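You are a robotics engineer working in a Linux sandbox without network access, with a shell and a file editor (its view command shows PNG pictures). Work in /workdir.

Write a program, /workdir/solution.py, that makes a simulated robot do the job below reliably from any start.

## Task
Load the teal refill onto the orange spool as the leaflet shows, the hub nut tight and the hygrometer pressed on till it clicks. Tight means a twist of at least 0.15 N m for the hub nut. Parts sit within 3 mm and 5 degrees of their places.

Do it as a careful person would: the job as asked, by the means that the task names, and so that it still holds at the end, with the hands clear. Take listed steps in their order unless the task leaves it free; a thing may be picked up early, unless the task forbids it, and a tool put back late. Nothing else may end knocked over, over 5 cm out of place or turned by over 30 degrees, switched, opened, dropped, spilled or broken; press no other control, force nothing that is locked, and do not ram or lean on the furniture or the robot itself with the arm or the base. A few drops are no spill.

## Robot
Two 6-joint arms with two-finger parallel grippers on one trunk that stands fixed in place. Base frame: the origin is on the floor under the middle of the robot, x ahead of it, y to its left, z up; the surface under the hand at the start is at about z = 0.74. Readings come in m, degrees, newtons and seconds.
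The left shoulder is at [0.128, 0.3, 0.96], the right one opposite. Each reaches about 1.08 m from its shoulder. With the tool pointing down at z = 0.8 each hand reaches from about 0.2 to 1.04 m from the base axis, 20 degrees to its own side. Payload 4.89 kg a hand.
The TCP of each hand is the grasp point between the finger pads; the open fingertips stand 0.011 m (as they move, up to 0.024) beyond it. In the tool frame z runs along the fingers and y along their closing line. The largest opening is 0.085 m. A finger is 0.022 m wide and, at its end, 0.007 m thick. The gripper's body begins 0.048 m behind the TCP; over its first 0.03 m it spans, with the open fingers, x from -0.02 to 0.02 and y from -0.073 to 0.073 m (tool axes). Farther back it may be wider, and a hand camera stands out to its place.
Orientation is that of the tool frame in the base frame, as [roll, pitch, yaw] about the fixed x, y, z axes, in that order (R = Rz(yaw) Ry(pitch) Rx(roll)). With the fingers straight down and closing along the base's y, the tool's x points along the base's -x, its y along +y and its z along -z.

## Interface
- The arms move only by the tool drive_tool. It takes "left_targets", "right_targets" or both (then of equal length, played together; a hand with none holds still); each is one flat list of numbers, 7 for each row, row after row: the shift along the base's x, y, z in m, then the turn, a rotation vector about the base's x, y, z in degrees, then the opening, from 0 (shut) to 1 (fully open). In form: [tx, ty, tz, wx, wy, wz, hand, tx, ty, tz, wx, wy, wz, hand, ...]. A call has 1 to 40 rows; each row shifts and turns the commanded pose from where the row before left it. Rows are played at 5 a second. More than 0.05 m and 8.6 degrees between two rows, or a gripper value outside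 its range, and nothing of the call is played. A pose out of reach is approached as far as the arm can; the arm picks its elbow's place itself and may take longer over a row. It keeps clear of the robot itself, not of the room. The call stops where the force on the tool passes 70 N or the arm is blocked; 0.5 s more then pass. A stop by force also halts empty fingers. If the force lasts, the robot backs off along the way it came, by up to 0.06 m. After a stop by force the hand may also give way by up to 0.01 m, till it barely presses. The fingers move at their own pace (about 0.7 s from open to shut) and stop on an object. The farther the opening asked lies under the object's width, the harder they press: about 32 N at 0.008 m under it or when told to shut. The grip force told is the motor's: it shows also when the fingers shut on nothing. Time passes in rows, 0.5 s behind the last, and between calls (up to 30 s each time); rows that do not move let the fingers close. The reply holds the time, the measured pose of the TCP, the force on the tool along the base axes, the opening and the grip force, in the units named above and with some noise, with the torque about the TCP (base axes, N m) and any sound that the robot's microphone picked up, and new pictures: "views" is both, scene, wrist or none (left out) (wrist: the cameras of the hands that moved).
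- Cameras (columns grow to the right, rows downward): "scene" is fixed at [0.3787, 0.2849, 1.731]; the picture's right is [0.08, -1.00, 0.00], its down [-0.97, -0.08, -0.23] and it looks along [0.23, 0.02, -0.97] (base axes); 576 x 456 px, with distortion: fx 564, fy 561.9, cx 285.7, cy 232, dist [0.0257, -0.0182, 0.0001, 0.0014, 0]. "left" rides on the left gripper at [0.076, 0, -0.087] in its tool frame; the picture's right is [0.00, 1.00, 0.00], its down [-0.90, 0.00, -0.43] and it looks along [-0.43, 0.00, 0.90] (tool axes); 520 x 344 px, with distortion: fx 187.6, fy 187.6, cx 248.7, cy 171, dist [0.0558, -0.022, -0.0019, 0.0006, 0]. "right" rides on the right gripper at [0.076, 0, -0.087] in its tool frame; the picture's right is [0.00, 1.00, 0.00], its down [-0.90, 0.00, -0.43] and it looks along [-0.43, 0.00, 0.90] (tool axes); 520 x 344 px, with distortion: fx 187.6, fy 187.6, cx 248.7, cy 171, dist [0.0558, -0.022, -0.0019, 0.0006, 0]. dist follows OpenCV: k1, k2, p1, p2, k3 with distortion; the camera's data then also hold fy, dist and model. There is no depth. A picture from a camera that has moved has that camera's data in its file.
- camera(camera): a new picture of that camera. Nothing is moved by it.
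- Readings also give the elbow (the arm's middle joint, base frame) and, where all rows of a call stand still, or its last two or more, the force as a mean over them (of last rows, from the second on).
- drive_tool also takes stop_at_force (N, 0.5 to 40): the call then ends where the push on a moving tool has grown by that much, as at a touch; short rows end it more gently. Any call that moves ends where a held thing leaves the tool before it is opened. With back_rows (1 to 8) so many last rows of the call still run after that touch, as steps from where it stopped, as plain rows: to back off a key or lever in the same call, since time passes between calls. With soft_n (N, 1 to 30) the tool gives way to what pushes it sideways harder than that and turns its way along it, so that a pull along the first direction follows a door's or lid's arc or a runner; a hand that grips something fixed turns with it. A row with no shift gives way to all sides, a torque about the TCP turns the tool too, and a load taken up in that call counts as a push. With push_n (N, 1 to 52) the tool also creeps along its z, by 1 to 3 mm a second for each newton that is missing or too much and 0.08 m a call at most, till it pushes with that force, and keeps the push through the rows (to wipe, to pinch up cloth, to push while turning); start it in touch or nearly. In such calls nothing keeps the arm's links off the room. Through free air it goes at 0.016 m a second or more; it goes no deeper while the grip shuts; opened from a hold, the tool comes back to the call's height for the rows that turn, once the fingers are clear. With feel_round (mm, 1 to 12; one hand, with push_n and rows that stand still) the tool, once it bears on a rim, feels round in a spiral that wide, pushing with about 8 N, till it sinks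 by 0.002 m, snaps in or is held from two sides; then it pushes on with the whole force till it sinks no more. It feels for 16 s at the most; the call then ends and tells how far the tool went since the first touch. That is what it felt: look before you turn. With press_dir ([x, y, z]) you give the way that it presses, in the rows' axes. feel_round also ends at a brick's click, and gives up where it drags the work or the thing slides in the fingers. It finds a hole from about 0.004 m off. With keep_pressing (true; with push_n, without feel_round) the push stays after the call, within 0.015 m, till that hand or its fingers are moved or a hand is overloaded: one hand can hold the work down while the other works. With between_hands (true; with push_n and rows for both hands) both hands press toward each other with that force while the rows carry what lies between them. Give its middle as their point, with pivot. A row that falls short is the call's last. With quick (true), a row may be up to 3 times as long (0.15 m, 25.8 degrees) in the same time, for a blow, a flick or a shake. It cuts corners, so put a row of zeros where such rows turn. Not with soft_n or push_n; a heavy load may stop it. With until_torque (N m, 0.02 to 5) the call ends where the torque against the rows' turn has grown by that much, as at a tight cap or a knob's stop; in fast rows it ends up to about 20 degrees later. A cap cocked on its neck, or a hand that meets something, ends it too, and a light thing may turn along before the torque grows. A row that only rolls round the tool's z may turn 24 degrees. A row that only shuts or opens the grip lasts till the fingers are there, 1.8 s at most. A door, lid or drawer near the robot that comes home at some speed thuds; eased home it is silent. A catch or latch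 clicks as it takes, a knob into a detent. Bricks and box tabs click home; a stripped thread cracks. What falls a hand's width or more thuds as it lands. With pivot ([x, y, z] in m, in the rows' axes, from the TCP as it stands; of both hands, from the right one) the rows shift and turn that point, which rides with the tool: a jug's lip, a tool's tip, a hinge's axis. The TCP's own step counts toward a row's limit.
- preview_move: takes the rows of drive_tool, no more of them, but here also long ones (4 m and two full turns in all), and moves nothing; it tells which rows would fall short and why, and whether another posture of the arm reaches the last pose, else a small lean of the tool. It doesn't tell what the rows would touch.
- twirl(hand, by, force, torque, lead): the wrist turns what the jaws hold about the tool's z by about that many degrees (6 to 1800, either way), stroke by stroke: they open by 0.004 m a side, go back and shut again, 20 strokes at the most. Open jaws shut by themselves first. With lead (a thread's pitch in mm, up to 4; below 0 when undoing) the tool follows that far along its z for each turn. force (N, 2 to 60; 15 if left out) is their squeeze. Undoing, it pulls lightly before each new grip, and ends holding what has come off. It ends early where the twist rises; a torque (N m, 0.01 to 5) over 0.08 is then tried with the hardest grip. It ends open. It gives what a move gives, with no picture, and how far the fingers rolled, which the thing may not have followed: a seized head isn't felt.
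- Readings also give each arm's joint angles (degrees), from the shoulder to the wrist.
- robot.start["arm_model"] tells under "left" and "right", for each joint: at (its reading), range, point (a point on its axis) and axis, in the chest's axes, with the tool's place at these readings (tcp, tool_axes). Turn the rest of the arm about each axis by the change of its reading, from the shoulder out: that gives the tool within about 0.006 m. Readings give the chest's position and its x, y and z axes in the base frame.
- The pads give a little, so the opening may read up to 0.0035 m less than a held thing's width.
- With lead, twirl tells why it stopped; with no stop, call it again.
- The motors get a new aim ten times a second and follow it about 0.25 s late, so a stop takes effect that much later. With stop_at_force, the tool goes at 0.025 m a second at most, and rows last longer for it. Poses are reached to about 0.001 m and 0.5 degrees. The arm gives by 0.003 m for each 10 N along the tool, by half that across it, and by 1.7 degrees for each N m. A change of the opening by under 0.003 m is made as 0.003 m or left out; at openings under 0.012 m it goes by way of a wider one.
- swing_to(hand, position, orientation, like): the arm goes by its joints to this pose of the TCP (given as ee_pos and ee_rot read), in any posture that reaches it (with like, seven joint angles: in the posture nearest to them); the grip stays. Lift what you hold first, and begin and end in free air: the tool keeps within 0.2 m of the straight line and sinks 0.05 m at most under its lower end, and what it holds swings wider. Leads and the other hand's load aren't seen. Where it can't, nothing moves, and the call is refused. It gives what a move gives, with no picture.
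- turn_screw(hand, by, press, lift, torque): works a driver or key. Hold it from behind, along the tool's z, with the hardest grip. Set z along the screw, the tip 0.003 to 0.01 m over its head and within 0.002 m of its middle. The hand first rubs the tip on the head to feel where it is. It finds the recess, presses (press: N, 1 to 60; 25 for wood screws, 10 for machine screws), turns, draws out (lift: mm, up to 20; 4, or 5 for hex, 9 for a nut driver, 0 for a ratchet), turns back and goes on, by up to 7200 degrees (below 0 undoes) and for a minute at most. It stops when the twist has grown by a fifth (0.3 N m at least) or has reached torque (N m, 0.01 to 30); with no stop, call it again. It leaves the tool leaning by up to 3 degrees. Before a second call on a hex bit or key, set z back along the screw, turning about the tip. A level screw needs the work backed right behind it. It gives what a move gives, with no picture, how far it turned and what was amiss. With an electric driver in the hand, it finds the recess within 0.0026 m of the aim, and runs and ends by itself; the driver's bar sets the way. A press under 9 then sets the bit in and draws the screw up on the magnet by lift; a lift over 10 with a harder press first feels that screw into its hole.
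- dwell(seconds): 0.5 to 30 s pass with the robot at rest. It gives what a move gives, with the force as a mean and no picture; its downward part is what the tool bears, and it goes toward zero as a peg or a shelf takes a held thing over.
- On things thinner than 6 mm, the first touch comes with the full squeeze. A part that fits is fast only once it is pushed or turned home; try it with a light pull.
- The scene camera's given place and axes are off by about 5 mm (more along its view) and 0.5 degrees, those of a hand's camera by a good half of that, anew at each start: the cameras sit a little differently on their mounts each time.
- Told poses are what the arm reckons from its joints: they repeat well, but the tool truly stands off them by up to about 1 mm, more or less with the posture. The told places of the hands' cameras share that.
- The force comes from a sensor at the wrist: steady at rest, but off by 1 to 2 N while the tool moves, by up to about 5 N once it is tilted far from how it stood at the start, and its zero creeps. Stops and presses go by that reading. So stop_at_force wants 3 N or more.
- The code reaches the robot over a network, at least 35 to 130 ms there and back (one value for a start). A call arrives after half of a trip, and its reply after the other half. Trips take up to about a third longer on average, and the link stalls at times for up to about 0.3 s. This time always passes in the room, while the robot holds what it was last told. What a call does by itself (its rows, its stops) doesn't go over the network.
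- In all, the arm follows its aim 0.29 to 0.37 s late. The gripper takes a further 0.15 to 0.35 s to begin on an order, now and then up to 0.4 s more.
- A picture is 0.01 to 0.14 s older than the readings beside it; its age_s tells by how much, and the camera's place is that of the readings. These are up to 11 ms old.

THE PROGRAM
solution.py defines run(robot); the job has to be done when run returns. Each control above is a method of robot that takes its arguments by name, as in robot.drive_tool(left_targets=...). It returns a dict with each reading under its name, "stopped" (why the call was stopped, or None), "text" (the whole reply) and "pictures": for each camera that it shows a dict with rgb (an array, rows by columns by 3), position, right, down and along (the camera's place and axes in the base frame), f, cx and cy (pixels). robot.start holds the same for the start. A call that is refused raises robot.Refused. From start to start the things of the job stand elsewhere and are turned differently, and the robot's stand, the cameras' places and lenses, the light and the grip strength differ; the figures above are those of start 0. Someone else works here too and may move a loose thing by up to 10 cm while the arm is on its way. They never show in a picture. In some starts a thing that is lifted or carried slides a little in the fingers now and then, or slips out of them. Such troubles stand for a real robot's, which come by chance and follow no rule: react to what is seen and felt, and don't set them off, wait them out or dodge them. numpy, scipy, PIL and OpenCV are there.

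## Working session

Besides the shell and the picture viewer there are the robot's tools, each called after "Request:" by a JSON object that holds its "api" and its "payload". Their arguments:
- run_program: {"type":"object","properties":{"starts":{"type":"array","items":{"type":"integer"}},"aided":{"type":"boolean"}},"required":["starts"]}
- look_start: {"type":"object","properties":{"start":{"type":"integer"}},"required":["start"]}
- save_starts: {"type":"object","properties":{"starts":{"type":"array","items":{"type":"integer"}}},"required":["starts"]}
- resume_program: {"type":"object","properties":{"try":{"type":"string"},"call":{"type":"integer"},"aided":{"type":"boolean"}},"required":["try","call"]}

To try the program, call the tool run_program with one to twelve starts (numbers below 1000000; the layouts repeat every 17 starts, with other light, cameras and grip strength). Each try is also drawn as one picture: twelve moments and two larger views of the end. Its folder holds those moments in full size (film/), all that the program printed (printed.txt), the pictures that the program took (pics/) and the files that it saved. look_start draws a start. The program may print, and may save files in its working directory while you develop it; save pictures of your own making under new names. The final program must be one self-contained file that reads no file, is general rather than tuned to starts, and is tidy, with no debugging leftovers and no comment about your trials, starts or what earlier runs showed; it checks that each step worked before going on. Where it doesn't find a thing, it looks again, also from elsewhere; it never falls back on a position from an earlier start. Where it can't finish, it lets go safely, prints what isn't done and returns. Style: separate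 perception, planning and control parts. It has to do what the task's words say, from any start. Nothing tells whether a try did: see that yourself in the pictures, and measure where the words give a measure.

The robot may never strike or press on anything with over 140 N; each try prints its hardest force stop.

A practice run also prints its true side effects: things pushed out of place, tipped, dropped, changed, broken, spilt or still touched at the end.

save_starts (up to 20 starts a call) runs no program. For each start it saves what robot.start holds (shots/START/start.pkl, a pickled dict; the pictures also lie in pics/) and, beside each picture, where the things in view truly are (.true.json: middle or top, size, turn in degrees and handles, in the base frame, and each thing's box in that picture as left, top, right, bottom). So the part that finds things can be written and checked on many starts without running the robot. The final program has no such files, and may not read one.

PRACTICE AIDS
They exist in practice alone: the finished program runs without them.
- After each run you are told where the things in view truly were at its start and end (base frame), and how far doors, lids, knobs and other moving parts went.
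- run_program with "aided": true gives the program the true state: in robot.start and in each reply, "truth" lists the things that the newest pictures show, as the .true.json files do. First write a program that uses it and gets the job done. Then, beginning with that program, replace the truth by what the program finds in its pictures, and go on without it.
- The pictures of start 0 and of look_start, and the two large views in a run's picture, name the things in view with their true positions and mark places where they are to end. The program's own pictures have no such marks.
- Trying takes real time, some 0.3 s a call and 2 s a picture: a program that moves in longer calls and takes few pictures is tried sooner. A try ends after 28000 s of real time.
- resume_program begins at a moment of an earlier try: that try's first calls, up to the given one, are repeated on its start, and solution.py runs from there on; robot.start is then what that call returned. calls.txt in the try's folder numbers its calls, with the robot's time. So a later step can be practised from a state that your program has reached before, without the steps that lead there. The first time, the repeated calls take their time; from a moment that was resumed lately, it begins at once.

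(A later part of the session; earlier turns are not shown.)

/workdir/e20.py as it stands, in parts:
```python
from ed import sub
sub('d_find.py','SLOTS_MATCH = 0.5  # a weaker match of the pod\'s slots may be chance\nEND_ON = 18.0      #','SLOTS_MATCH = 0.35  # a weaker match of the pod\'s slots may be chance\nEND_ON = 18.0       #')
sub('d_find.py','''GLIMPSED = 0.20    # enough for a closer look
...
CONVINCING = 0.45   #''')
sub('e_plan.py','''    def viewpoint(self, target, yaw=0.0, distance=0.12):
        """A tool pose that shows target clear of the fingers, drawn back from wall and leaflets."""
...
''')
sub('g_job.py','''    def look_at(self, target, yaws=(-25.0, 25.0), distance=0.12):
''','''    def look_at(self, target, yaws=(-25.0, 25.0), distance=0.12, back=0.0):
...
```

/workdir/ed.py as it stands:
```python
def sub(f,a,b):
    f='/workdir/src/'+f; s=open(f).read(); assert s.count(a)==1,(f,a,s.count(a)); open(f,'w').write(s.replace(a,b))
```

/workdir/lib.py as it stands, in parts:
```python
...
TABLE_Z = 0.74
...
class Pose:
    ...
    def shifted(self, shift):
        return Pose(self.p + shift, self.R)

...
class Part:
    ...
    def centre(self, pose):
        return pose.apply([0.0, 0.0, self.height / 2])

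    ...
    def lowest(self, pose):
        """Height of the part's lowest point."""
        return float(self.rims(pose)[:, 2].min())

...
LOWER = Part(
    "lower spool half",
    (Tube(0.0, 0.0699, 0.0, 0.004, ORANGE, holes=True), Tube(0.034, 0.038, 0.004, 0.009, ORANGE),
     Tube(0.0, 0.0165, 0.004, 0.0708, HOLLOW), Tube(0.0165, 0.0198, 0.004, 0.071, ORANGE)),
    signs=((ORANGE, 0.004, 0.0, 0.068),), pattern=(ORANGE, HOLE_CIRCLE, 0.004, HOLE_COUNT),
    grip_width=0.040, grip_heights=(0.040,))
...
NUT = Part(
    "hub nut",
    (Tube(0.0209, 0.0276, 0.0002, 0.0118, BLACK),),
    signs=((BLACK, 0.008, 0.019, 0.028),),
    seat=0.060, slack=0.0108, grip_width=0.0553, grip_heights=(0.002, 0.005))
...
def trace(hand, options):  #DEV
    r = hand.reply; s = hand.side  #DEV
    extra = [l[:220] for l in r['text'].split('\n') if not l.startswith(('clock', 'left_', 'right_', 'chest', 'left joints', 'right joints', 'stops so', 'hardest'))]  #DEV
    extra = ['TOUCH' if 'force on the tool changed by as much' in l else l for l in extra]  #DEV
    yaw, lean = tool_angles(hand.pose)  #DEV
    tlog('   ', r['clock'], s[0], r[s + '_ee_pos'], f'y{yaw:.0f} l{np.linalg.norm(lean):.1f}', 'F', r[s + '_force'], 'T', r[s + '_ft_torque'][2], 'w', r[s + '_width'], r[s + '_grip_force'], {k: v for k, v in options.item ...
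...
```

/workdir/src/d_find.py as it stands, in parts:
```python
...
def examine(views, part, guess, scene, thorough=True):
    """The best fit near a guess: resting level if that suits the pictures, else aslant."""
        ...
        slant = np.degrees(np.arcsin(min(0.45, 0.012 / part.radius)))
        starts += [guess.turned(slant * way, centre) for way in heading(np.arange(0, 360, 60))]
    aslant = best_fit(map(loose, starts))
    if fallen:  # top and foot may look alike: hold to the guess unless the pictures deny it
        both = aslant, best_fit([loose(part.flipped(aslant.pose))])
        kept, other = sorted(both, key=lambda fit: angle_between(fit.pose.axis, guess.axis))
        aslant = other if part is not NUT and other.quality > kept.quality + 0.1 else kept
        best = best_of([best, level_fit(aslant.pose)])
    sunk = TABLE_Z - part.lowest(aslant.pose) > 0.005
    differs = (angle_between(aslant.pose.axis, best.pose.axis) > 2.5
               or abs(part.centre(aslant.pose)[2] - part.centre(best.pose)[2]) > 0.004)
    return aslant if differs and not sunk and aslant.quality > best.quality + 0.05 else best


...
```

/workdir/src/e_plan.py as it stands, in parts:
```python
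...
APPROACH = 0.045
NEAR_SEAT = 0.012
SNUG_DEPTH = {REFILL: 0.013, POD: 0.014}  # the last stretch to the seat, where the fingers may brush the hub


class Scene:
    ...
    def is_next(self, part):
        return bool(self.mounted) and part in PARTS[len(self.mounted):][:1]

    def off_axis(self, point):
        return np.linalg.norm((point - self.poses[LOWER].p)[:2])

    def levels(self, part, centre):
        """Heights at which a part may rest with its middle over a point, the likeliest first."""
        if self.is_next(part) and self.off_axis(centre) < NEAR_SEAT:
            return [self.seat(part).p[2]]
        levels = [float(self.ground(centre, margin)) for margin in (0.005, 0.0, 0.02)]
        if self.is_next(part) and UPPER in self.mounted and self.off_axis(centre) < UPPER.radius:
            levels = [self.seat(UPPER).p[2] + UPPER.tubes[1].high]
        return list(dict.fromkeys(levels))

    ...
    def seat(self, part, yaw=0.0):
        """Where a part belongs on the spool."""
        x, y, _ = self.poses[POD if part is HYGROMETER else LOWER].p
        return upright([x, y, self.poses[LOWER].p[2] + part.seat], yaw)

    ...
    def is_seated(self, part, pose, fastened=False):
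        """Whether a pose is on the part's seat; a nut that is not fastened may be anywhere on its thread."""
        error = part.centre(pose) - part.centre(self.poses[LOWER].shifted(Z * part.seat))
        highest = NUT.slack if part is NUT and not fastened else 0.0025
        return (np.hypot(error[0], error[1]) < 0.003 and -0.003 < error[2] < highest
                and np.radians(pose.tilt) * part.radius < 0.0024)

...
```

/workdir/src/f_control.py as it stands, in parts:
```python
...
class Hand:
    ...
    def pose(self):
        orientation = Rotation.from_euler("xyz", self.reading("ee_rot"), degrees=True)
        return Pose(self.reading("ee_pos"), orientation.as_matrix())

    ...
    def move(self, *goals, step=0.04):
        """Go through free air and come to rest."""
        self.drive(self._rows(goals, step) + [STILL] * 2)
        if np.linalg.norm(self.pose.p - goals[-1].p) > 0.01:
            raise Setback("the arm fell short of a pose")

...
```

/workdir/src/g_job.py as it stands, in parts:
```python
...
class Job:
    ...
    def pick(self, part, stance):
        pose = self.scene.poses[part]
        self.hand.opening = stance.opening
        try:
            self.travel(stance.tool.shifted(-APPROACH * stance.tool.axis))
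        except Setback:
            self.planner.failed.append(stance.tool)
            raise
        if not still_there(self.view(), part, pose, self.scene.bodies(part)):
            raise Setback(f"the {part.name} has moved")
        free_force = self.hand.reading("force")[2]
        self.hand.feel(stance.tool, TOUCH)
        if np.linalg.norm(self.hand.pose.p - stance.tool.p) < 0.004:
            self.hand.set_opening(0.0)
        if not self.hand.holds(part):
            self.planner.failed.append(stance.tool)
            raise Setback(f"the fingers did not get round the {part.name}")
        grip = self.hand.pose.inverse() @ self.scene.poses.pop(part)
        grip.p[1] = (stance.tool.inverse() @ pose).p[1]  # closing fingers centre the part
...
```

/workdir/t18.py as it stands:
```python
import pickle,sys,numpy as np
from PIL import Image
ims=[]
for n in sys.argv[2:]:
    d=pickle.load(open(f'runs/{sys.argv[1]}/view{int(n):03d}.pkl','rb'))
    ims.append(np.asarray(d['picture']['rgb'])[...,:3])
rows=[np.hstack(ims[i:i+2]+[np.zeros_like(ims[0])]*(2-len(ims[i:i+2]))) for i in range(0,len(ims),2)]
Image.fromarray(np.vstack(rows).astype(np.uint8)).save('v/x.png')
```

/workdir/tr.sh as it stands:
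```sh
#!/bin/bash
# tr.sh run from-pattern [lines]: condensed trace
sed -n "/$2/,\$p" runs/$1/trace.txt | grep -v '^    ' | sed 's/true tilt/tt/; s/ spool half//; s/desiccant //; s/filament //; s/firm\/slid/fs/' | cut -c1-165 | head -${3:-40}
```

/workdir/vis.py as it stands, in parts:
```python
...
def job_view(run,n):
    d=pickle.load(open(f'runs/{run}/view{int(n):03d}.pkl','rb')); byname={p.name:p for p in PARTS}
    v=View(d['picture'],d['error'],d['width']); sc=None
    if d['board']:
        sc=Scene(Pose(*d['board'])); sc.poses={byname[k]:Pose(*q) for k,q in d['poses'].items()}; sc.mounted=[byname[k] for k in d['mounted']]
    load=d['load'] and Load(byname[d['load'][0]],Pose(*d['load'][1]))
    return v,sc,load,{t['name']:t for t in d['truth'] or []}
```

```bash
cd /workdir && cat src/c_fit.py
```

```text
# =============================================================================
# Perception: fitting part models to the edges in a picture
# =============================================================================

def _in_hole(points):
    radius = np.hypot(points[:, 0], points[:, 1])
    angle = np.radians(wrap(np.degrees(np.arctan2(points[:, 1], points[:, 0])), 360 / HOLE_COUNT))
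    return radius ** 2 + HOLE_CIRCLE ** 2 - 2 * radius * HOLE_CIRCLE * np.cos(angle) < HOLE_RADIUS ** 2


def _hit_tube(tube, origin, rays):
    """Distance at which each ray meets a tube (inf where it misses), and the material there."""
    with np.errstate(divide="ignore", invalid="ignore"):
        planes = (np.array([[tube.low], [tube.high]]) - origin[2]) / rays[:, 2]
        a = rays[:, 0] ** 2 + rays[:, 1] ** 2
        b = (rays[:, :2] @ origin[:2]) / a
        base = b * b - (origin[:2] @ origin[:2]) / a
        outer, inner = np.sqrt(base + tube.outer ** 2 / a), np.sqrt(base + tube.inner ** 2 / a)
        enter, leave = np.maximum(planes.min(0), -b - outer), np.minimum(planes.max(0), -b + outer)
        enter = np.where(np.abs(enter + b) < inner, inner - b, enter)
        hit = (enter < leave) & (enter > 0)
    first = origin + rays * np.where(hit, enter, 0.0)[:, None]
    if tube.holes:
        hit &= ~(_in_hole(first) & _in_hole(origin + rays * np.where(hit, leave, 0.0)[:, None]))
    material = np.full(len(rays), tube.material)
    if tube.top != AIR:
        x0, x1, y0, y1 = DISPLAY_BOX if tube.top == DISPLAY else (-1, 1, -1, 1)
        on_top = first[:, 2] > tube.high - 1e-6
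        material[on_top & (x0 < first[:, 0]) & (first[:, 0] < x1) & (y0 < first[:, 1]) & (first[:, 1] < y1)] = tube.top
        if tube.top == DISPLAY:  # seen at a grazing angle, its glass shows whatever lies beyond
            material[on_top & (rays[:, 2] > -0.35)] = MIRROR
    if tube.foot != AIR:
        material[np.linalg.norm(first - Z * tube.low, axis=1) < 0.007] = tube.foot
    return np.where(hit, enter, np.inf), material


def cast_rays(origin, rays, bodies):
    """First hits of unit rays among (part, pose) bodies: distance, material and body number."""
    distance = np.full(len(rays), np.inf)
    material, owner = np.full(len(rays), AIR), np.full(len(rays), -1)
    for number, (part, pose) in enumerate(bodies):
        local_origin, local_rays = (origin - pose.p) @ pose.R, rays @ pose.R
        for tube in part.tubes:
            found, stuff = _hit_tube(tube, local_origin, local_rays)
            nearer = found < distance
            distance[nearer], material[nearer], owner[nearer] = found[nearer], stuff[nearer], number
    return distance, material, owner


def _outline(part, eye, spacing):
    """Points and tangents, in the part's frame, of all lines that may show as an edge."""
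    pieces = []

    def circle(centre, radius, height):
        angles = np.linspace(0, 360, max(10, int(2 * np.pi * radius / spacing)), endpoint=False)
        pieces.append((centre + radius * heading(angles) + Z * height, heading(angles + 90)))

    def line(a, b):
        count = max(2, int(np.linalg.norm(b - a) / spacing))
        share = (np.arange(count)[:, None] + 0.5) / count
        pieces.append((a + share * (b - a), np.tile(unit(b - a), (count, 1))))

    for tube in part.tubes:
        for height in (tube.low, tube.high):
            circle(np.zeros(3), tube.outer, height)
            if tube.inner > 0:
                circle(np.zeros(3), tube.inner, height)
            for centre in HOLE_CIRCLE * heading(np.arange(HOLE_COUNT) * 360 / HOLE_COUNT) if tube.holes else ():
                circle(centre, HOLE_RADIUS, height)
        away = np.hypot(eye[0], eye[1])
        if away > tube.outer and tube.high - tube.low > 2 * spacing:
            for side in (1, -1):
                angle = np.arctan2(eye[1], eye[0]) + side * np.arccos(tube.outer / away)
                foot = tube.outer * heading(np.degrees(angle))
                line(foot + Z * tube.low, foot + Z * tube.high)
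        if tube.top == DISPLAY:
            x0, x1, y0, y1 = DISPLAY_BOX
            corners = np.array([(x0, y0), (x1, y0), (x1, y1), (x0, y1), (x0, y0)])
            for a, b in zip(corners, corners[1:]):
                line(np.append(a, tube.high), np.append(b, tube.high))
    return np.concatenate([p for p, _ in pieces]), np.concatenate([t for _, t in pieces])


@dataclass
class Edges:
    """Model edge points that a view should show, with the material on their two sides."""
    points: np.ndarray
    normals: np.ndarray
    inside: np.ndarray
    outside: np.ndarray


def visible_edges(view, part, pose, others):
    eye = view.camera.p
    size = view.pixel_size(part.centre(pose))
    points, tangents = _outline(part, (eye - pose.p) @ pose.R, size * (2.0 if part.radius < 0.04 else 3.0))
    points, tangents = pose.apply(points), tangents @ pose.R.T
    sight = points - eye
    distance = np.linalg.norm(sight, axis=1)
    across = unit(np.cross(sight, tangents)) * (distance / view.focal[0])[:, None]
    rays = np.concatenate([unit(sight + k * across) for k in (-1.8, -0.12, 0.12, 1.8)])
    depth, material, owner = (a.reshape(4, -1) for a in cast_rays(eye, rays, [(part, pose), *others]))
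    look = np.select([material == SLOTS, material == RECESS], [WHITE, BLACK], material)
    on_part = (owner == 0) & (np.abs(depth - distance) < 0.008)
    flip = ~on_part[1]
    keep = ((look[1] != look[2]) & (look[0] == look[1]) & (look[2] == look[3]) & (look != MIRROR).all(0)
            & (on_part[1] | on_part[2]) & (depth[1:3].min(0) > distance - 0.008))
    pixels = view.project(points)
    along = unit(view.project(points + 1e-4 * tangents) - pixels)
    normals = np.stack([along[:, 1], -along[:, 0]], 1)
    outward = view.project(points + np.where(flip[:, None], -across, across)) - pixels
    normals *= np.sign((normals * outward).sum(1))[:, None]
    keep &= np.isfinite(normals).all(1)
    keep &= view.shows(pixels[:, None] + np.array([[-1.5], [1.5]]) * normals[:, None]).all(1)
    inside, outside = np.where(flip, material[2], material[1]), np.where(flip, material[1], material[2])
    return Edges(points[keep], normals[keep], inside[keep], outside[keep])


def measure_edges(view, edges, reach):
    """Offset in pixels from each model edge to the best real edge within reach, and its strength."""
    steps = np.arange(-reach - 2.5, reach + 2.6, 0.5)
    pixels = view.project(edges.points)[:, None] + steps[:, None] * edges.normals[:, None]
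    rgb, shown = view.colour_at(pixels), view.shows(pixels)
    smooth = ndimage.uniform_filter1d(rgb, 3, axis=1)
    near_in, near_out, far_in, far_out = smooth[:, 3:-7], smooth[:, 7:-3], smooth[:, 1:-9], smooth[:, 9:-1]
    change = np.log(np.maximum(near_out, 0) + 15) - np.log(np.maximum(near_in, 0) + 15)
    shade, warming = change.mean(-1), change[..., 0] - change[..., 2]
    contrast = np.sqrt(shade ** 2 + 3 * ((change - shade[..., None]) ** 2).sum(-1))
    suits = np.zeros_like(contrast)
    for inside, outside in set(zip(edges.inside, edges.outside)):
        rows = (edges.inside == inside) & (edges.outside == outside)
        beyond = (1 - (0.45 if inside in (WHITE, LID, SLOTS, BLACK) else 0.85) * likeness(inside, far_out[rows])
                  if outside == AIR else plausibility(outside, far_out[rows]))
        if inside == BLACK:
            beyond = beyond * ((shade[rows] > 0) | (warming[rows] > 0.15))
        suits[rows] = plausibility(inside, far_in[rows]) * beyond
    offsets = steps[5:-5]
    suits *= shown[:, 3:-7] & shown[:, 7:-3]
    best = np.argmax(contrast / (contrast + 0.6) * suits / (1 + 0.7 * (offsets / reach) ** 2), 1)
    rows = np.arange(len(best))
    window = rgb[rows[:, None], best[:, None] + np.arange(1, 10)]
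    step = window[:, -1] - window[:, 0]
    share = ((window - window[:, :1]) * step[:, None]).sum(-1) / ((step ** 2).sum(-1, keepdims=True) + 1e-6)
    exact = 2.0 - 0.5 * (np.clip(share, 0, 1).sum(1) - 0.5)
    strength = ramp(contrast[rows, best], 0.06, 0.25) * ramp(suits[rows, best], 0.15, 0.55)
    return offsets[best] + exact, strength


def edge_slopes(view, edges):
    """Pixels that each edge moves along its normal per metre of shift along x, y and z."""
    pixels = view.project(edges.points)
    moves = [((view.project(edges.points + 1e-5 * axis) - pixels) * edges.normals).sum(1) for axis in (X, Y, Z)]
    return np.nan_to_num(np.stack(moves, 1) / 1e-5)


@dataclass
class Fit:
    pose: Pose
    quality: float
    count: int


@dataclass
class Belief:
    """Expected pose, with the spread of shifts and turns along the given axes. A part's own spin is only damped."""
    pose: Pose
    shift: tuple
    turn: tuple
    axes: np.ndarray = field(default_factory=lambda: np.eye(3))

    def equations(self, part, pose):
        error = np.concatenate([(part.centre(self.pose) - part.centre(pose)) @ self.axes,
                                swing(pose.axis, self.pose.axis) @ self.axes])
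        spread = np.array([*self.shift, *self.turn], float)
        return np.kron(np.eye(2), self.axes.T) / spread[:, None], error / spread


def resting(pose):
    return Belief(pose, (0.05, 0.05, 0.0002), (0.01, 0.01, 3.0))


def loose(pose):
    return Belief(pose, (0.05, 0.05, 0.008), (12.0, 12.0, 6.0))


EDGE_NOISE = 0.9
MOUNT_SPREAD = np.array([0.004, 0.004, 0.004, 0.4, 0.4, 0.4])


def fit_part(views, part, belief, others=(), reaches=(6, 4, 3, 2, 1.5), start=None, mount_error=None):
    """Fit a part's pose to its edges. A mount_error array, if given, is refined in place with it."""
    pose = belief.pose if start is None else start
    unknowns = 6 if mount_error is None else 12
    quality, count = 0.0, 0
    for reach in reaches:
        centre = part.centre(pose)
        slopes, offsets, strengths, shares = [], [], [], []
        for view in views:
            edges = visible_edges(view, part, pose, others)
            if len(edges.points) == 0:
                continue
            offset, strength = measure_edges(view, edges, reach)
            slope = edge_slopes(view, edges)
            columns = [slope, np.radians(np.cross(edges.points - centre, slope))]
            if mount_error is not None:
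                columns += [-slope @ view.camera.R,
                            -np.radians(np.cross(edges.points - view.camera.p, slope)) @ view.camera.R]
            slopes.append(np.hstack(columns))
            offsets.append(offset)
            strengths.append(strength)
            white_foot = (edges.inside == WHITE) & ((edges.points - pose.p) @ pose.axis < 0.012)
            shares.append(np.where((edges.inside == SLOTS) | white_foot, 0.25, 1.0))
        count = sum(map(len, offsets))
        if count < 12:
            return Fit(pose, 0.0, count)
        slope, offset, strength, share = map(np.concatenate, (slopes, offsets, strengths, shares))
        prior, wanted = np.zeros((unknowns, unknowns)), np.zeros(unknowns)
        prior[:6, :6], wanted[:6] = belief.equations(part, pose)
        if mount_error is not None:
            prior[6:, 6:], wanted[6:] = np.diag(1 / MOUNT_SPREAD), -mount_error / MOUNT_SPREAD
        change = np.zeros(unknowns)
        for scale in np.geomspace(reach, max(0.45, reach / 3), 5):
            misfit = (offset - slope @ change) / scale
            weight = share * strength / (1 + misfit ** 2) ** 2 / max(EDGE_NOISE, scale) ** 2
            change = np.linalg.solve((slope.T * weight) @ slope + prior.T @ prior,
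                                     (slope.T * weight) @ offset + prior.T @ wanted)
        pose = pose.turned(change[3:6], centre).shifted(change[:3])
        if mount_error is not None:
            mount_error += change[6:]
            for view in views:
                view.correct(mount_error)
        quality = float(np.average(strength * np.exp(-((offset - slope @ change) / 0.9) ** 2), weights=share))
    return Fit(pose, quality, count)
```

```bash
cd /workdir && cat > t45.py <<'E'
import re,glob,numpy as np,collections
D=collections.defaultdict(list)
for f in sorted(glob.glob('runs/0[123]*_start*/trace.txt')):
    r=f.split('/')[1]
    if int(r[:3])<18: continue
    for l in open(f):
        m=re.match(r'\[\d+\] seated (.*?) q([\d.]+) n(\d+) c.*?tilt ([\d.]+).*vs exp \[(.*?)\]',l)
        if m: D[m[1]].append((r,float(m[2]),int(m[3]),float(m[4]),*map(float,m[5].split())))
for k,v in D.items():
    a=np.array([x[1:] for x in v]); xy=np.hypot(a[:,3],a[:,4])
    print(k,len(v),'q',np.percentile(a[:,0],[0,3,50]).round(2),'xy',np.percentile(xy,[50,90,97,100]).round(1),'z',np.percentile(a[:,5],[0,3,10,50,90,97,100]).round(1),'tilt',np.percentile(a[:,2],[50,97,100]))
    for x,e in zip(v,xy):
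        if e>2.2 or abs(x[-1])>1.9 or x[1]<0.36: print('   ',x)
E
python3 t45.py
```

```text
filament refill 95 q [0.51 0.55 0.62] xy [0.9 1.1 1.2 1.2] z [-0.9 -0.7 -0.2  0.1  0.5  4.2  4.9] tilt [0.3 3.5 4.3]
    ('020_start53', 0.59, 657, 3.5, -0.0, 0.8, 4.3)
    ('020_start54', 0.57, 672, 4.1, -0.2, 0.9, 4.2)
    ('020_start56', 0.62, 682, 4.3, -0.5, 0.8, 4.9)
    ('020_start57', 0.68, 697, 3.5, 0.2, -1.0, 4.4)
upper spool half 92 q [0.   0.54 0.77] xy [0.5 0.9 1.1 1.5] z [-39.1  -0.2   0.1   0.4   0.7   0.7   0.9] tilt [0.3 0.9 1.1]
    ('020_start54', 0.0, 11, 0.1, 1.5, -0.1, -39.1)
hub nut 120 q [0.   0.43 0.53] xy [1.  1.5 1.6 7. ] z [-60.   -2.4  -1.5  -0.5   0.8   1.1   1.8] tilt [0.  0.1 0.1]
    ('019_start55', 0.55, 211, 0.0, 1.7, 0.3, -2.1)
    ('020_start53', 0.0, 0, 0.0, 0.3, -0.1, -60.0)
    ('020_start64', 0.24, 285, 0.1, 4.8, -5.1, 1.8)
    ('024_start55', 0.55, 225, 0.1, 1.1, 0.2, -2.4)
    ('025_start82', 0.51, 215, 0.0, 1.5, 0.3, -2.4)
    ('034_start1004', 0.49, 209, 0.1, 0.8, 0.2, -3.0)
    ('034_start1008', 0.52, 212, 0.0, 1.8, 0.3, -2.4)
    ('034_start1068', 0.49, 222, 0.0, 1.5, 0.3, -2.5)
desiccant pod 86 q [0.34 0.43 0.6 ] xy [0.7 1.3 1.4 1.5] z [-1.1 -0.8 -0.5  0.2  0.8  1.1  1.6] tilt [0. 0. 0.]
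    ('034_start1057', 0.34, 57, 0.0, -0.0, -0.2, 0.1)
hygrometer 116 q [0.   0.   0.76] xy [1.4 5.5 6.9 8.9] z [-82.  -19.9 -15.   -1.    0.2   0.6   1.6] tilt [ 0.   32.27 92.7 ]
    ('019_start55', 0.85, 149, 0.1, 1.1, -0.9, -2.0)
    ('019_start66', 0.81, 145, 0.0, 2.3, -1.2, -2.4)
    ('019_start68', 0.85, 143, 0.1, 2.4, 1.3, -1.5)
    ('019_start70', 0.81, 148, 0.0, 2.5, -0.6, -2.0)
    ('020_start53', 0.44, 99, 0.0, -2.8, -3.1, -0.8)
    ('020_start56', 0.8, 150, 0.1, 2.2, 0.6, -1.0)
    ('020_start64', 0.0, 0, 0.0, -0.3, -0.2, -82.0)
    ('021_start63', 0.0, 11, 21.9, -0.0, 5.5, -15.0)
    ('021_start63', 0.11, 86, 8.5, -0.5, -4.1, -8.2)
    ('021_start63', 0.15, 35, 0.0, -0.2, 3.8, -10.8)
    ('021_start63', 0.21, 16, 30.9, 0.9, 6.9, -18.8)
    ('021_start63', 0.0, 11, 31.5, 0.7, 5.1, -13.6)
    ('021_start63', 0.0, 11, 29.4, 2.6, 5.1, -15.0)
    ('021_start63', 0.16, 53, 31.0, 0.9, -3.5, -10.5)
    ('021_start63', 0.23, 108, 19.9, 1.6, 0.4, -4.9)
    ('021_start63', 0.0, 10, 0.0, 1.8, -2.5, -12.9)
    ('021_start63', 0.1, 61, 27.2, 1.1, -2.1, -9.8)
    ('021_start63', 0.11, 19, 13.6, 5.0, 0.1, -15.2)
    ('021_start63', 0.0, 10, 21.5, -0.8, 6.2, -13.9)
    ('021_start64', 0.3, 52, 35.9, 4.5, 6.3, -18.5)
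    ('021_start64', 0.0, 10, 92.7, 8.6, 2.1, -24.0)
    ('021_start64', 0.17, 21, 0.0, 4.0, -4.1, -9.3)
    ('021_start64', 0.23, 18, 19.1, 5.4, -0.9, -16.0)
    ('021_start64', 0.0, 9, 32.9, 6.1, -3.2, -22.0)
    ('021_start64', 0.0, 11, 30.2, 6.3, 2.5, -20.8)
    ('021_start64', 0.27, 23, 21.5, 4.5, -3.7, -15.9)
    ('021_start64', 0.25, 20, 20.9, 5.1, -4.2, -17.8)
    ('021_start64', 0.0, 10, 20.1, 6.7, 1.4, -18.9)
    ('021_start66', 0.77, 152, 0.0, 1.0, -0.3, -2.0)
    ('021_start66', 0.72, 153, 0.0, 1.5, -0.4, -2.4)
    ('021_start66', 0.73, 155, 0.0, 1.5, -0.3, -2.4)
    ('021_start66', 0.77, 155, 0.0, 1.6, -0.2, -2.4)
    ('021_start66', 0.73, 155, 0.0, 1.7, -0.3, -2.1)
    ('021_start68', 0.16, 94, 0.0, -0.5, -0.7, -1.3)
    ('021_start68', 0.34, 28, 0.0, 4.7, -2.4, -14.1)
    ('021_start68', 0.25, 47, 34.0, 1.7, -2.8, -6.0)
    ('022_start74', 0.75, 146, 0.0, 1.8, -1.8, -1.3)
    ('023_start61', 0.14, 127, 0.0, 2.4, 2.7, -6.9)
    ('023_start61', 0.83, 134, 0.0, 1.1, -2.6, -1.5)
    ('024_start66', 0.76, 153, 0.0, 2.3, -0.1, -1.3)
    ('025_start110', 0.83, 151, 0.0, 1.9, 1.5, -0.9)
    ('025_start82', 0.73, 100, 0.0, -1.0, -0.8, -2.0)
    ('026_start64', 0.78, 127, 0.0, 3.3, 0.2, -0.1)
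    ('026_start68', 0.87, 129, 0.0, 2.9, 0.6, -1.2)
    ('034_start1068', 0.72, 147, 0.0, 0.8, -1.1, -2.4)
```

```bash
cd /workdir && for s in 1098 1031; do cat runs/034_start$s/printed.txt | cut -c1-120; ./tr.sh 034_start$s 'seated hub nut' 45 | cut -c1-150; done
```

```text
mount the upper spool half: the upper spool half has moved
mount the desiccant pod: the desiccant pod did not find its seat
The spool is loaded.
[34] seated hub nut q0.48 n253 c[0.5576 0.3026 0.8139] tilt 0.0 yaw -6 vs exp [ 0.4  0.1 -1. ] 0.0
[36] locate pod q0.47 n245 c[0.7767 0.1524 0.782 ] tilt 0.0 yaw 0
grasp [0.7761 0.1559 0.8286] y-80 l10 o0.054 c0.20
[38] held pod q0.50 n125 c[0.5577 0.3522 0.8996] tilt 1.6 yaw 81 vs exp [ 1.4  0.5 -1.2] 1.5 fs 0.32/0.50
[38] spool lower q0.41 n348 c[0.5575 0.3018 0.7845] tilt 0.0 yaw -9
release [0.5538 0.3015 0.8435] y1 l9 o0.050 c0.00
[39] held pod q0.51 n110 c[0.5582 0.3025 0.8714] tilt 0.1 yaw 81 vs exp [0.6 0.2 0.1] 0.1 fs 0.51/0.61
[39] spool lower q0.46 n662 c[0.5575 0.3018 0.7845] tilt 0.0 yaw -9
release [0.5531 0.3014 0.8434] y1 l9 o0.050 c0.00
lower 65.0 
lower 40.0 
[40] held pod q0.60 n125 c[0.5541 0.3518 0.9015] tilt 2.5 yaw 81 vs exp [-2.4 -0.2  1. ] 2.4 fs 0.27/0.60
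[40] spool lower q0.41 n343 c[0.5536 0.3038 0.7845] tilt 0.0 yaw -9
release [0.5497 0.3035 0.8423] y1 l11 o0.050 c0.00
[41] held pod q0.61 n115 c[0.5536 0.3048 0.8713] tilt 0.3 yaw 81 vs exp [0.3 0.1 0.1] 0.1 fs 0.61/0.64
[41] spool lower q0.46 n663 c[0.5535 0.3038 0.7845] tilt 0.0 yaw -9
release [0.5492 0.3034 0.8422] y0 l11 o0.050 c0.00
lower 4.1 
[43] seated pod q0.65 n55 c[0.5519 0.3044 0.7953] tilt 0.0 yaw 81 vs exp [-0.5  0.1  0.3] 0.0
[45] locate hygrometer q0.80 n190 c[0.765  0.3716 0.7569] tilt 0.0 yaw -45
grasp [0.765  0.3716 0.7746] y5 l0 o0.063 c0.00
[47] held hygrometer q0.74 n118 c[0.5557 0.3559 0.8824] tilt 0.4 yaw -55 vs exp [ 0.3  1.2 -0. ] 0.1 fs 0.74/0.79
[47] spool lower q0.47 n311 c[0.5529 0.3046 0.7845] tilt 0.0 yaw -9
release [0.5522 0.3037 0.8574] y-4 l0 o0.059 c0.00
[48] held hygrometer q0.76 n102 c[0.5523 0.3059 0.8536] tilt 0.3 yaw -54 vs exp [-0.   0.1 -0. ] 0.1 fs 0.76/0.82
[48] spool lower q0.52 n659 c[0.5527 0.3047 0.7845] tilt 0.0 yaw -9
release [0.5519 0.304  0.8574] y-4 l0 o0.059 c0.00
lower 1.5 
[50] seated hygrometer q0.72 n139 c[0.553  0.3045 0.8373] tilt 0.0 yaw -54 vs exp [ 0.5 -0.7 -1.6] 0.0
mount the upper spool half: stopped in row 9 (left hand): the held thing left the tool; the commanded pose is now the me
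mount the desiccant pod: the desiccant pod did not find its seat
The spool is loaded.
[41] seated hub nut q0.54 n251 c[0.4938 0.261  0.814 ] tilt 0.1 yaw -7 vs exp [ 0.8 -0.1 -0.9] 0.1
[43] locate pod q0.48 n236 c[0.7283 0.2991 0.791 ] tilt 0.0 yaw -0
grasp [0.7283 0.2991 0.836 ] y-0 l0 o0.054 c0.00
[45] held pod q0.54 n125 c[0.4906 0.3117 0.8972] tilt 1.1 yaw 6 vs exp [ 2.2  0.6 -3.3] 1.0 fs 0.20/0.54
[45] spool lower q0.46 n325 c[0.4937 0.2606 0.7845] tilt 0.0 yaw -9
release [0.493  0.2602 0.844 ] y5 l1 o0.050 c0.00
[46] held pod q0.57 n88 c[0.493  0.2614 0.8712] tilt 0.3 yaw 6 vs exp [0.1 0.2 0. ] 0.1 fs 0.57/0.59
[46] spool lower q0.52 n605 c[0.4936 0.2606 0.7845] tilt 0.0 yaw -9
release [0.4927 0.26   0.844 ] y6 l1 o0.050 c0.00
lower 64.8 
lower 37.3 
[47] held pod q0.64 n125 c[0.4847 0.3099 0.9051] tilt 3.1 yaw 6 vs exp [-3.5 -0.3  4.3] 3.0 fs 0.16/0.64
[47] spool lower q0.43 n307 c[0.4923 0.2592 0.7845] tilt 0.0 yaw -9
release [0.4926 0.2586 0.8398] y6 l2 o0.050 c0.00
[48] held pod q0.65 n125 c[0.4927 0.2597 0.8682] tilt 1.2 yaw 6 vs exp [ 1.1  0.1 -2.8] 0.9 fs 0.44/0.65
[48] spool lower q0.51 n602 c[0.4917 0.2591 0.7845] tilt 0.0 yaw -9
release [0.4901 0.2583 0.8426] y6 l3 o0.050 c0.00
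lower 2.2 
[50] seated pod q0.61 n52 c[0.4917 0.2594 0.7939] tilt 0.0 yaw 6 vs exp [ 0.2 -0.2 -1.1] 0.0
[52] locate hygrometer q0.87 n184 c[0.6717 0.3322 0.7569] tilt 0.0 yaw 83
grasp [0.6717 0.3322 0.7746] y3 l0 o0.063 c0.00
[54] held hygrometer q0.66 n113 c[0.4912 0.3095 0.8828] tilt 0.1 yaw 81 vs exp [0.7 0.8 0. ] 0.1 fs 0.66/0.73
[54] spool lower q0.56 n314 c[0.4921 0.259  0.7845] tilt 0.0 yaw -9
release [0.4912 0.2583 0.8572] y1 l0 o0.059 c0.00
[55] held hygrometer q0.67 n107 c[0.4912 0.2596 0.8532] tilt 0.0 yaw 81 vs exp [-0.   0.1  0. ] 0.1 fs 0.67/0.73
[55] spool lower q0.57 n630 c[0.4916 0.2591 0.7845] tilt 0.0 yaw -9
release [0.4906 0.259  0.8572] y1 l0 o0.059 c0.00
lower 1.2 
[57] seated hygrometer q0.77 n141 c[0.4918 0.2597 0.838 ] tilt 0.0 yaw 80 vs exp [ 0.3 -0.7 -0.9] 0.0
```

```bash
cd /workdir && grep -n "" runs/034_start1004/trace.txt | sed -n '/\[17\]/,/\[20\] near/p' | cut -c1-200;  cat runs/034_start1068/printed.txt | cut -c1-100; grep -n "" runs/034_start1068/trace.txt | sed -n '/\[17\]/,/\[2[0-9]\] held/p' | cut -c1-200 | head -30; python3 t18.py 034_start1004 17 18 19 20
```

```text
42:[17] locate upper spool half q0.56 n453 c[0.6259 0.4719 0.7597] tilt 0.0 yaw 17
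43:grasp [0.6221 0.466  0.7827] y57 l25 o0.078 c0.36
44:    103.0 l [0.6119, 0.4494, 0.8241] y57 l25.1 F [-1.6, -0.2, 0.1] T -0.08 w 0.078 0.0 
45:    106.2 l [0.6227, 0.4662, 0.7817] y57 l25.1 F [-1.5, 0.2, 0.9] T -0.08 w 0.078 0.0 {'stop_at_force': 4.0}
46:    108.0 l [0.6226, 0.4662, 0.7822] y57 l25.1 F [-1.9, -0.1, 1.6] T -0.11 w 0.0 28.7 
47:    109.5 l [0.6226, 0.4662, 0.782] y57 l25.1 F [-2.0, -0.3, 1.1] T -0.09 w 0.006 0.2 
48:    116.2 l [0.6228, 0.4659, 0.8986] y57 l25.1 F [-0.8, -0.7, -0.8] T -0.05 w 0.006 0.0 {'stop_at_force': 15.0}
49:    120.1 l [0.5508, 0.3801, 0.88] y25 l0.0 F [0.1, -0.5, 0.7] T -0.01 w 0.0852 0.0 
50:    123.1 l [0.5652, 0.3801, 0.8796] y-25 l0.5 F [-0.1, -0.7, 1.7] T -0.03 w 0.0852 0.1 
51:[20] locate upper spool half q0.04 n439 c[0.6239 0.471  0.7595] tilt 0.0 yaw 41
52:[20] near upper spool half q0.73 n354 c[0.5632 0.4459 0.7598] tilt 0.0 yaw 5
mount the upper spool half: the fingers did not get round the upper spool half
mount the desiccant pod: stopped in row 14 (left hand): the held thing left the tool; the commanded 
The spool is loaded.
42:[17] held filament refill q0.59 n310 c[0.4377 0.4704 0.8778] tilt 0.2 yaw -11 vs exp [-0.3  0.8  0.1] 0.3 firm/slid 0.59/0.60
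43:[17] spool lower spool half q0.74 n232 c[0.4548 0.3627 0.7845] tilt 0.0 yaw -11
44:release [0.463  0.3116 0.8011] y9 l0 o0.027 c0.03
45:    115.2 l [0.4627, 0.3107, 0.8753] y9 l0.1 F [0.3, 0.4, -2.0] T 0.02 w 0.0232 40.2 
46:[18] held filament refill q0.65 n301 c[0.4545 0.3616 0.8469] tilt 0.2 yaw -12 vs exp [ 0.1  0.1 -0. ] 0.2 firm/slid 0.65/0.66
47:[18] spool lower spool half q0.75 n319 c[0.4545 0.363  0.7845] tilt 0.0 yaw -12
48:release [0.4626 0.3116 0.8009] y8 l0 o0.027 c0.03
49:    117.0 l [0.4629, 0.3121, 0.8764] y8 l0.5 F [0.2, 0.4, -2.3] T 0.02 w 0.0232 40.0 
50:    121.8 l [0.4632, 0.3119, 0.802] y8 l0.4 F [0.1, 0.1, -1.2] T 0.01 w 0.0232 39.5 {'stop_at_force': 4.0} TOUCH
51:lower 1.1 
52:    123.3 l [0.4632, 0.312, 0.8021] y8 l0.4 F [-0.2, 0.3, 0.6] T 0.02 w 0.0268 0.0 
53:    125.7 l [0.4623, 0.3117, 0.8324] y8 l0.4 F [0.0, 0.7, 0.4] T 0.01 w 0.0268 0.1 {'stop_at_force': 10.0}
54:    127.8 l [0.4828, 0.3759, 0.877] y25 l0.4 F [-0.4, -0.2, 0.3] T 0.0 w 0.0852 0.0 
55:    130.8 l [0.4812, 0.3502, 0.8771] y-25 l0.2 F [-0.4, -0.3, 0.5] T 0.01 w 0.0852 0.1 
56:[20] seated filament refill q0.55 n678 c[0.4554 0.3638 0.7725] tilt 0.2 yaw -12 vs exp [ 0.3 -0.5 -0.2] 0.2
57:    134.1 l [0.627, 0.5119, 0.8787] y-25 l0.1 F [-0.5, -0.1, 0.6] T 0.01 w 0.0852 0.0 
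58:    137.1 l [0.6094, 0.5142, 0.8797] y25 l0.1 F [0.6, -0.3, 0.6] T 0.02 w 0.0852 0.1 
59:[22] locate upper spool half q0.58 n583 c[0.6469 0.5771 0.7597] tilt 0.0 yaw -17
60:grasp [0.6463 0.5729 0.7821] y83 l15 o0.078 c0.26
61:    142.8 l [0.6442, 0.5614, 0.8262] y82 l15.0 F [0.7, -0.6, 0.3] T 0.02 w 0.0784 0.1 
62:    146.0 l [0.6463, 0.5734, 0.7813] y82 l15.0 F [-0.1, -1.1, -0.3] T -0.01 w 0.0784 0.0 {'stop_at_force': 4.0}
63:    148.7 l [0.6467, 0.5732, 0.7841] y82 l15.1 F [0.2, -0.8, 6.7] T 0.01 w 0.0 30.1 
64:    150.7 l [0.6466, 0.5731, 0.7845] y82 l15.0 F [0.3, -0.8, 1.3] T 0.0 w 0.006 0.1 
65:    157.2 l [0.647, 0.5736, 0.8976] y82 l15.1 F [-0.4, -0.5, 0.5] T -0.03 w 0.006 0.2 {'stop_at_force': 15.0}
66:    162.0 l [0.6, 0.5112, 0.8797] y25 l0.1 F [-0.2, -0.1, -0.6] T 0.0 w 0.0852 0.1 
67:    165.0 l [0.6166, 0.5107, 0.8795] y-25 l0.1 F [-0.7, -0.3, 0.0] T 0.01 w 0.0852 0.1 
68:[25] locate upper spool half q0.02 n559 c[0.642  0.5732 0.7595] tilt 0.0 yaw -26
69:[25] near upper spool half q0.60 n332 c[0.6384 0.5316 0.7597] tilt 0.0 yaw 18
70:    171.1 l [0.6492, 0.5063, 0.8798] y-25 l0.1 F [-0.6, -0.3, -0.3] T 0.01 w 0.0852 0.1 
71:    174.1 l [0.6285, 0.5123, 0.8795] y25 l0.1 F [-0.1, -0.6, -0.2] T -0.01 w 0.0852 0.1 
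```

View /workdir/v/x.png

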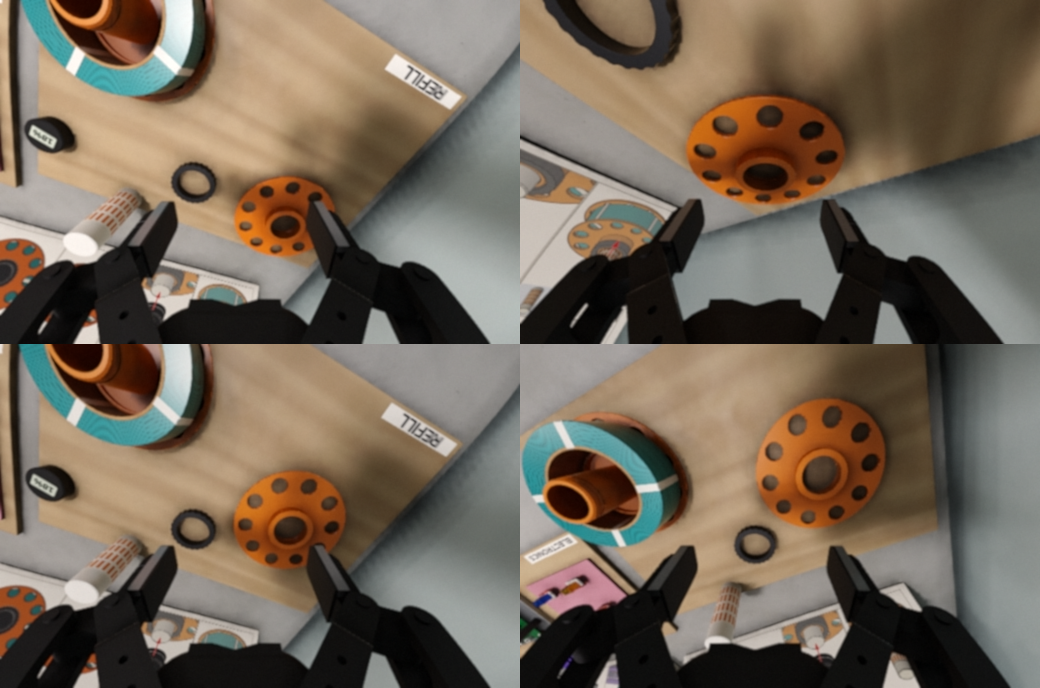

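```bash
cd /workdir && cat ed.py && cp -r src bak34 && cat > e21.py <<'E'
from ed import sub
sub('e_plan.py','''        """Whether a pose is on the part's seat; a nut that is not fastened may be anywhere on its thread."""
        error = part.centre(pose) - part.centre(self.poses[LOWER].shifted(Z * part.seat))
        highest = NUT.slack if part is NUT and not fastened else 0.0025
        return (np.hypot(error[0], error[1]) < 0.003 and -0.003 < error[2] < highest
''','''        """Whether a pose is on the part's seat; a nut that is not fastened may be anywhere on its thread."""
        error = part.centre(pose) - part.centre(self.poses[LOWER].shifted(Z * part.seat))
        highest = NUT.slack if part is NUT and not fastened else 0.0025
        return (np.hypot(error[0], error[1]) < (0.004 if fastened else 0.003) and -BLUR_DEPTH < error[2] < highest
''')
sub('e_plan.py','''NEAR_SEAT = 0.012
''','''NEAR_SEAT = 0.012
BLUR_DEPTH = 0.006  # blur shrinks a dark part's outline, so that it seems to lie under its seat
''')
sub('e_plan.py','''    def levels(self, part, centre):
        """Heights at which a part may rest with its middle over a point, the likeliest first."""
        if self.is_next(part) and self.off_axis(centre) < NEAR_SEAT:
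''','''    def over_seat(self, part, centre):
        return self.is_next(part) and self.off_axis(centre) < NEAR_SEAT

    def is_sunk(self, part, pose):
        """Whether a pose reaches into the table or into the part's own seat."""
        floor = self.seat(part).p[2] - 0.003 if self.over_seat(part, part.centre(pose)) else TABLE_Z - 0.005
        return part.lowest(pose) < floor

    def levels(self, part, centre):
        """Heights at which a part may rest with its middle over a point, the likeliest first."""
        if self.over_seat(part, centre):
''')
sub('d_find.py','''    sunk = TABLE_Z - part.lowest(aslant.pose) > 0.005
''','')
sub('d_find.py','''differs and not sunk and aslant''','''differs and not scene.is_sunk(part, aslant.pose) and aslant''')
sub('g_job.py','''            self.planner.failed.append(stance.tool)
            self.hand.move(stance.tool, step=0.005)
''','''            self.planner.failed.append(stance.tool)
            if self.scene.over_seat(part, pose.p):
                self.scene.poses[part] = self.scene.seat(part, pose.yaw)
            self.hand.move(stance.tool, step=0.005)
''')
E
python3 e21.py && ./build.sh && cat > t46.py <<'E'
from vis import *
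run='034_start1004'
for a,b in ((33,34),(35,36),(44,45),(53,54)):
    v1,sc,_,_=job_view(run,a); v2,sc,_,_=job_view(run,b)
    sc.poses.pop(NUT,None)
    f=examine([v1,v2],NUT,sc.seat(NUT),sc)
    print(a,b,round(f.quality,2),NUT.centre(f.pose).round(4),round(f.pose.tilt,1),sc.is_seated(NUT,f.pose))
E
python3 t46.py; cat src/f_control.py
```

```text
def sub(f,a,b):
    f='/workdir/src/'+f; s=open(f).read(); assert s.count(a)==1,(f,a,s.count(a)); open(f,'w').write(s.replace(a,b))
33 34 0.35 [0.4847 0.2371 0.8148] 0.0 True
35 36 0.38 [0.4845 0.2372 0.8148] 0.0 True
44 45 0.39 [0.4852 0.2367 0.8148] 0.0 True
53 54 0.38 [0.4849 0.236  0.8148] 0.0 True
# =============================================================================
# Control
# =============================================================================

ARM_GIVE = 0.00038  # metres for each newton along the tool
STILL = np.zeros(6)


class Setback(Exception):
    """A step did not go as planned; it may be tried again."""


class Hand:
    """One arm with its gripper, driven by absolute tool poses."""

    def __init__(self, robot, side):
        self.robot, self.side = robot, side
        self.reply = robot.start
        self.opening = min(self.width, MAX_OPENING)
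        self.clicks = 0

    def reading(self, name):
        return np.array(self.reply[f"{self.side}_{name}"], float)

    @property
    def pose(self):
        orientation = Rotation.from_euler("xyz", self.reading("ee_rot"), degrees=True)
        return Pose(self.reading("ee_pos"), orientation.as_matrix())

    @property
    def width(self):
        return float(self.reading("width"))

    def holds(self, part):
        return self.opening == 0.0 and abs(self.width - part.grip_width) < 0.0045

    def drive(self, rows, **options):
        """Play rows of shift and turn. Returns whether a stop that the options ask for ended them."""
        rows = [[*map(float, row), self.opening / MAX_OPENING] for row in rows]
        for first in range(0, len(rows), 40):
            targets = [value for row in rows[first:first + 40] for value in row]
            try:
                self.reply = self.robot.drive_tool(**{f"{self.side}_targets": targets}, **options)
            except self.robot.Refused as refusal:
                raise Setback(f"a move was refused: {refusal}") from refusal
            trace(self, options)  #DEV
            self.clicks += bool(re.search(r"heard:.*(snap|click)", self.reply["text"]))
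            stop = self.reply["stopped"]
            if stop and (not options or "left the tool" in stop):
                raise Setback(stop)
            if stop:
                return True
        return False

    def _rows(self, goals, step):
        poses = [self.pose]
        for goal in goals:
            poses += tool_path(poses[-1], goal, step)
        return [[*(b.p - a.p), *turn_vector(b.R @ a.R.T)] for a, b in zip(poses, poses[1:])]

    def move(self, *goals, step=0.04):
        """Go through free air and come to rest."""
        self.drive(self._rows(goals, step) + [STILL] * 2)
        if np.linalg.norm(self.pose.p - goals[-1].p) > 0.01:
            raise Setback("the arm fell short of a pose")

    def feel(self, goal, force, step=0.004):
        """Go slowly toward goal. Returns whether a touch ended the move."""
        return self.drive(self._rows([goal], step), stop_at_force=force)

    def press(self, force):
        """Push straight down with up to this force. Returns whether a click was heard."""
        clicks = self.clicks
        self.feel(self.pose.shifted(-Z * (force * ARM_GIVE + 0.004)), force, step=0.001)
        return self.clicks > clicks

    def feel_round(self, force):
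        """Circle with a light push down until the held part sinks into its place. Returns how far it sank."""
        height = self.pose.p[2]
        self.drive([STILL] * 4, push_n=force, feel_round=4, press_dir=[0.0, 0.0, -1.0])
        return height - self.pose.p[2]

    def screw(self, angle, about, push, torque):
        """Turn about the vertical through a point while pushing down. Returns whether the torque ended it."""
        count = max(8, int(np.ceil(abs(angle) / 7.5)))
        rows = [STILL] * 4 + [[0.0, 0.0, 0.0, 0.0, 0.0, angle / count]] * count
        stopped = self.drive(rows, push_n=push, until_torque=torque, press_dir=[0.0, 0.0, -1.0],
                             pivot=[float(value) for value in about - self.pose.p])
        if stopped and "torque" not in self.reply["stopped"]:
            raise Setback(self.reply["stopped"])
        return stopped

    def ease_off(self, free_force):
        """Take back the push that the arm's give still holds; free_force is the upward force out of touch."""
        push = self.reading("force")[2] - free_force
        if push > 2.0:
            self.drive([[0.0, 0.0, (push - 1.0) * ARM_GIVE, 0.0, 0.0, 0.0]])

    def set_opening(self, opening):
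        self.opening = float(np.clip(opening, 0.0, MAX_OPENING))
        self.drive([STILL] * 2)

    def picture(self):
        return self.robot.camera(camera=self.side)["pictures"][self.side]
```

```bash
cd /workdir && cat t44.py; python3 t44.py 2>&1 | tail -30
```

```text
from lib import *
import pickle,glob
rows=[]
for f in glob.glob('shots/*/start.pkl'):
    n=int(f.split('/')[1]); s=pickle.load(open(f,'rb')); rgb=np.asarray(s['pictures']['left']['rgb'],np.float32)[...,:3]
    g=rgb.mean(-1)
    a=cv2.GaussianBlur(g,(0,0),0.6); b=cv2.GaussianBlur(g,(0,0),2.5)
    ga=np.hypot(cv2.Sobel(a,cv2.CV_32F,1,0),cv2.Sobel(a,cv2.CV_32F,0,1)); gb=np.hypot(cv2.Sobel(b,cv2.CV_32F,1,0),cv2.Sobel(b,cv2.CV_32F,0,1))
    m=(gb>np.percentile(gb,97)); m[:200]=0
    sharp=np.percentile(ga[m],80)/np.percentile(gb[m],80)
    noise=np.median(np.abs(g-cv2.medianBlur(g,3))[g>60]); noise=np.std((g-cv2.GaussianBlur(g,(0,0),1.2))[(gb<4)&(g>50)])
    v=View(s['pictures']['left']); k=v.rgb[g>60].mean(0)/rgb[g>60].mean(0)
    rows.append((n,sharp,np.percentile(rgb.max(-1),90),noise,np.log(k[2]/k[0]),np.log(k[1]/np.sqrt(k[0]*k[2])),(rgb.max(-1)>250).mean()))
R=np.array(rows); print(len(R))
for i,name in enumerate(['sharp','bright','noise','warm','green','sat'],1):
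    o=R[np.argsort(R[:,i])]
    print(name,'median',round(np.median(R[:,i]),3),'\n  low',[(int(r[0]),round(float(r[i]),2)) for r in o[:7]],'\n  high',[(int(r[0]),round(float(r[i]),2)) for r in o[-5:]])
print(R[R[:,0]==82].round(2))
117
sharp median 2.205 
  low [(1004, 1.84), (82, 1.86), (1028, 1.87), (1098, 1.88), (1068, 1.88), (11, 1.89), (1036, 1.92)] 
  high [(1037, 2.51), (12, 2.51), (1057, 2.52), (1096, 2.58), (1045, 2.6)]
bright median 176.0 
  low [(1057, 130.0), (1031, 145.0), (1032, 147.0), (1063, 147.0), (1099, 147.0), (1058, 148.0), (5, 148.0)] 
  high [(1055, 207.0), (1069, 208.0), (10, 214.0), (1096, 218.0), (1052, 224.0)]
noise median 1.282 
  low [(1036, 0.76), (1098, 0.77), (1018, 0.77), (82, 0.8), (1074, 0.81), (1091, 0.82), (1068, 0.83)] 
  high [(1033, 2.0), (12, 2.01), (1020, 2.12), (1009, 2.14), (1019, 2.29)]
warm median -0.005 
  low [(1053, -0.18), (1015, -0.12), (1082, -0.12), (1089, -0.11), (13, -0.11), (4, -0.1), (1021, -0.1)] 
  high [(1061, 0.12), (1063, 0.12), (1009, 0.12), (1025, 0.13), (1008, 0.16)]
green median -0.027 
  low [(1024, -0.07), (1042, -0.06), (1072, -0.06), (1059, -0.06), (1038, -0.06), (1015, -0.06), (1022, -0.05)] 
  high [(1025, 0.01), (1048, 0.01), (1082, 0.01), (16, 0.02), (2, 0.02)]
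sat median 0.0 
  low [(3, 0.0), (1039, 0.0), (1073, 0.0), (1095, 0.0), (1040, 0.0), (1046, 0.0), (1078, 0.0)] 
  high [(10, 0.0), (1096, 0.0), (1055, 0.01), (1051, 0.01), (1052, 0.03)]
[[ 8.20e+01  1.86e+00  1.76e+02  8.00e-01 -4.00e-02 -3.00e-02  0.00e+00]]
```

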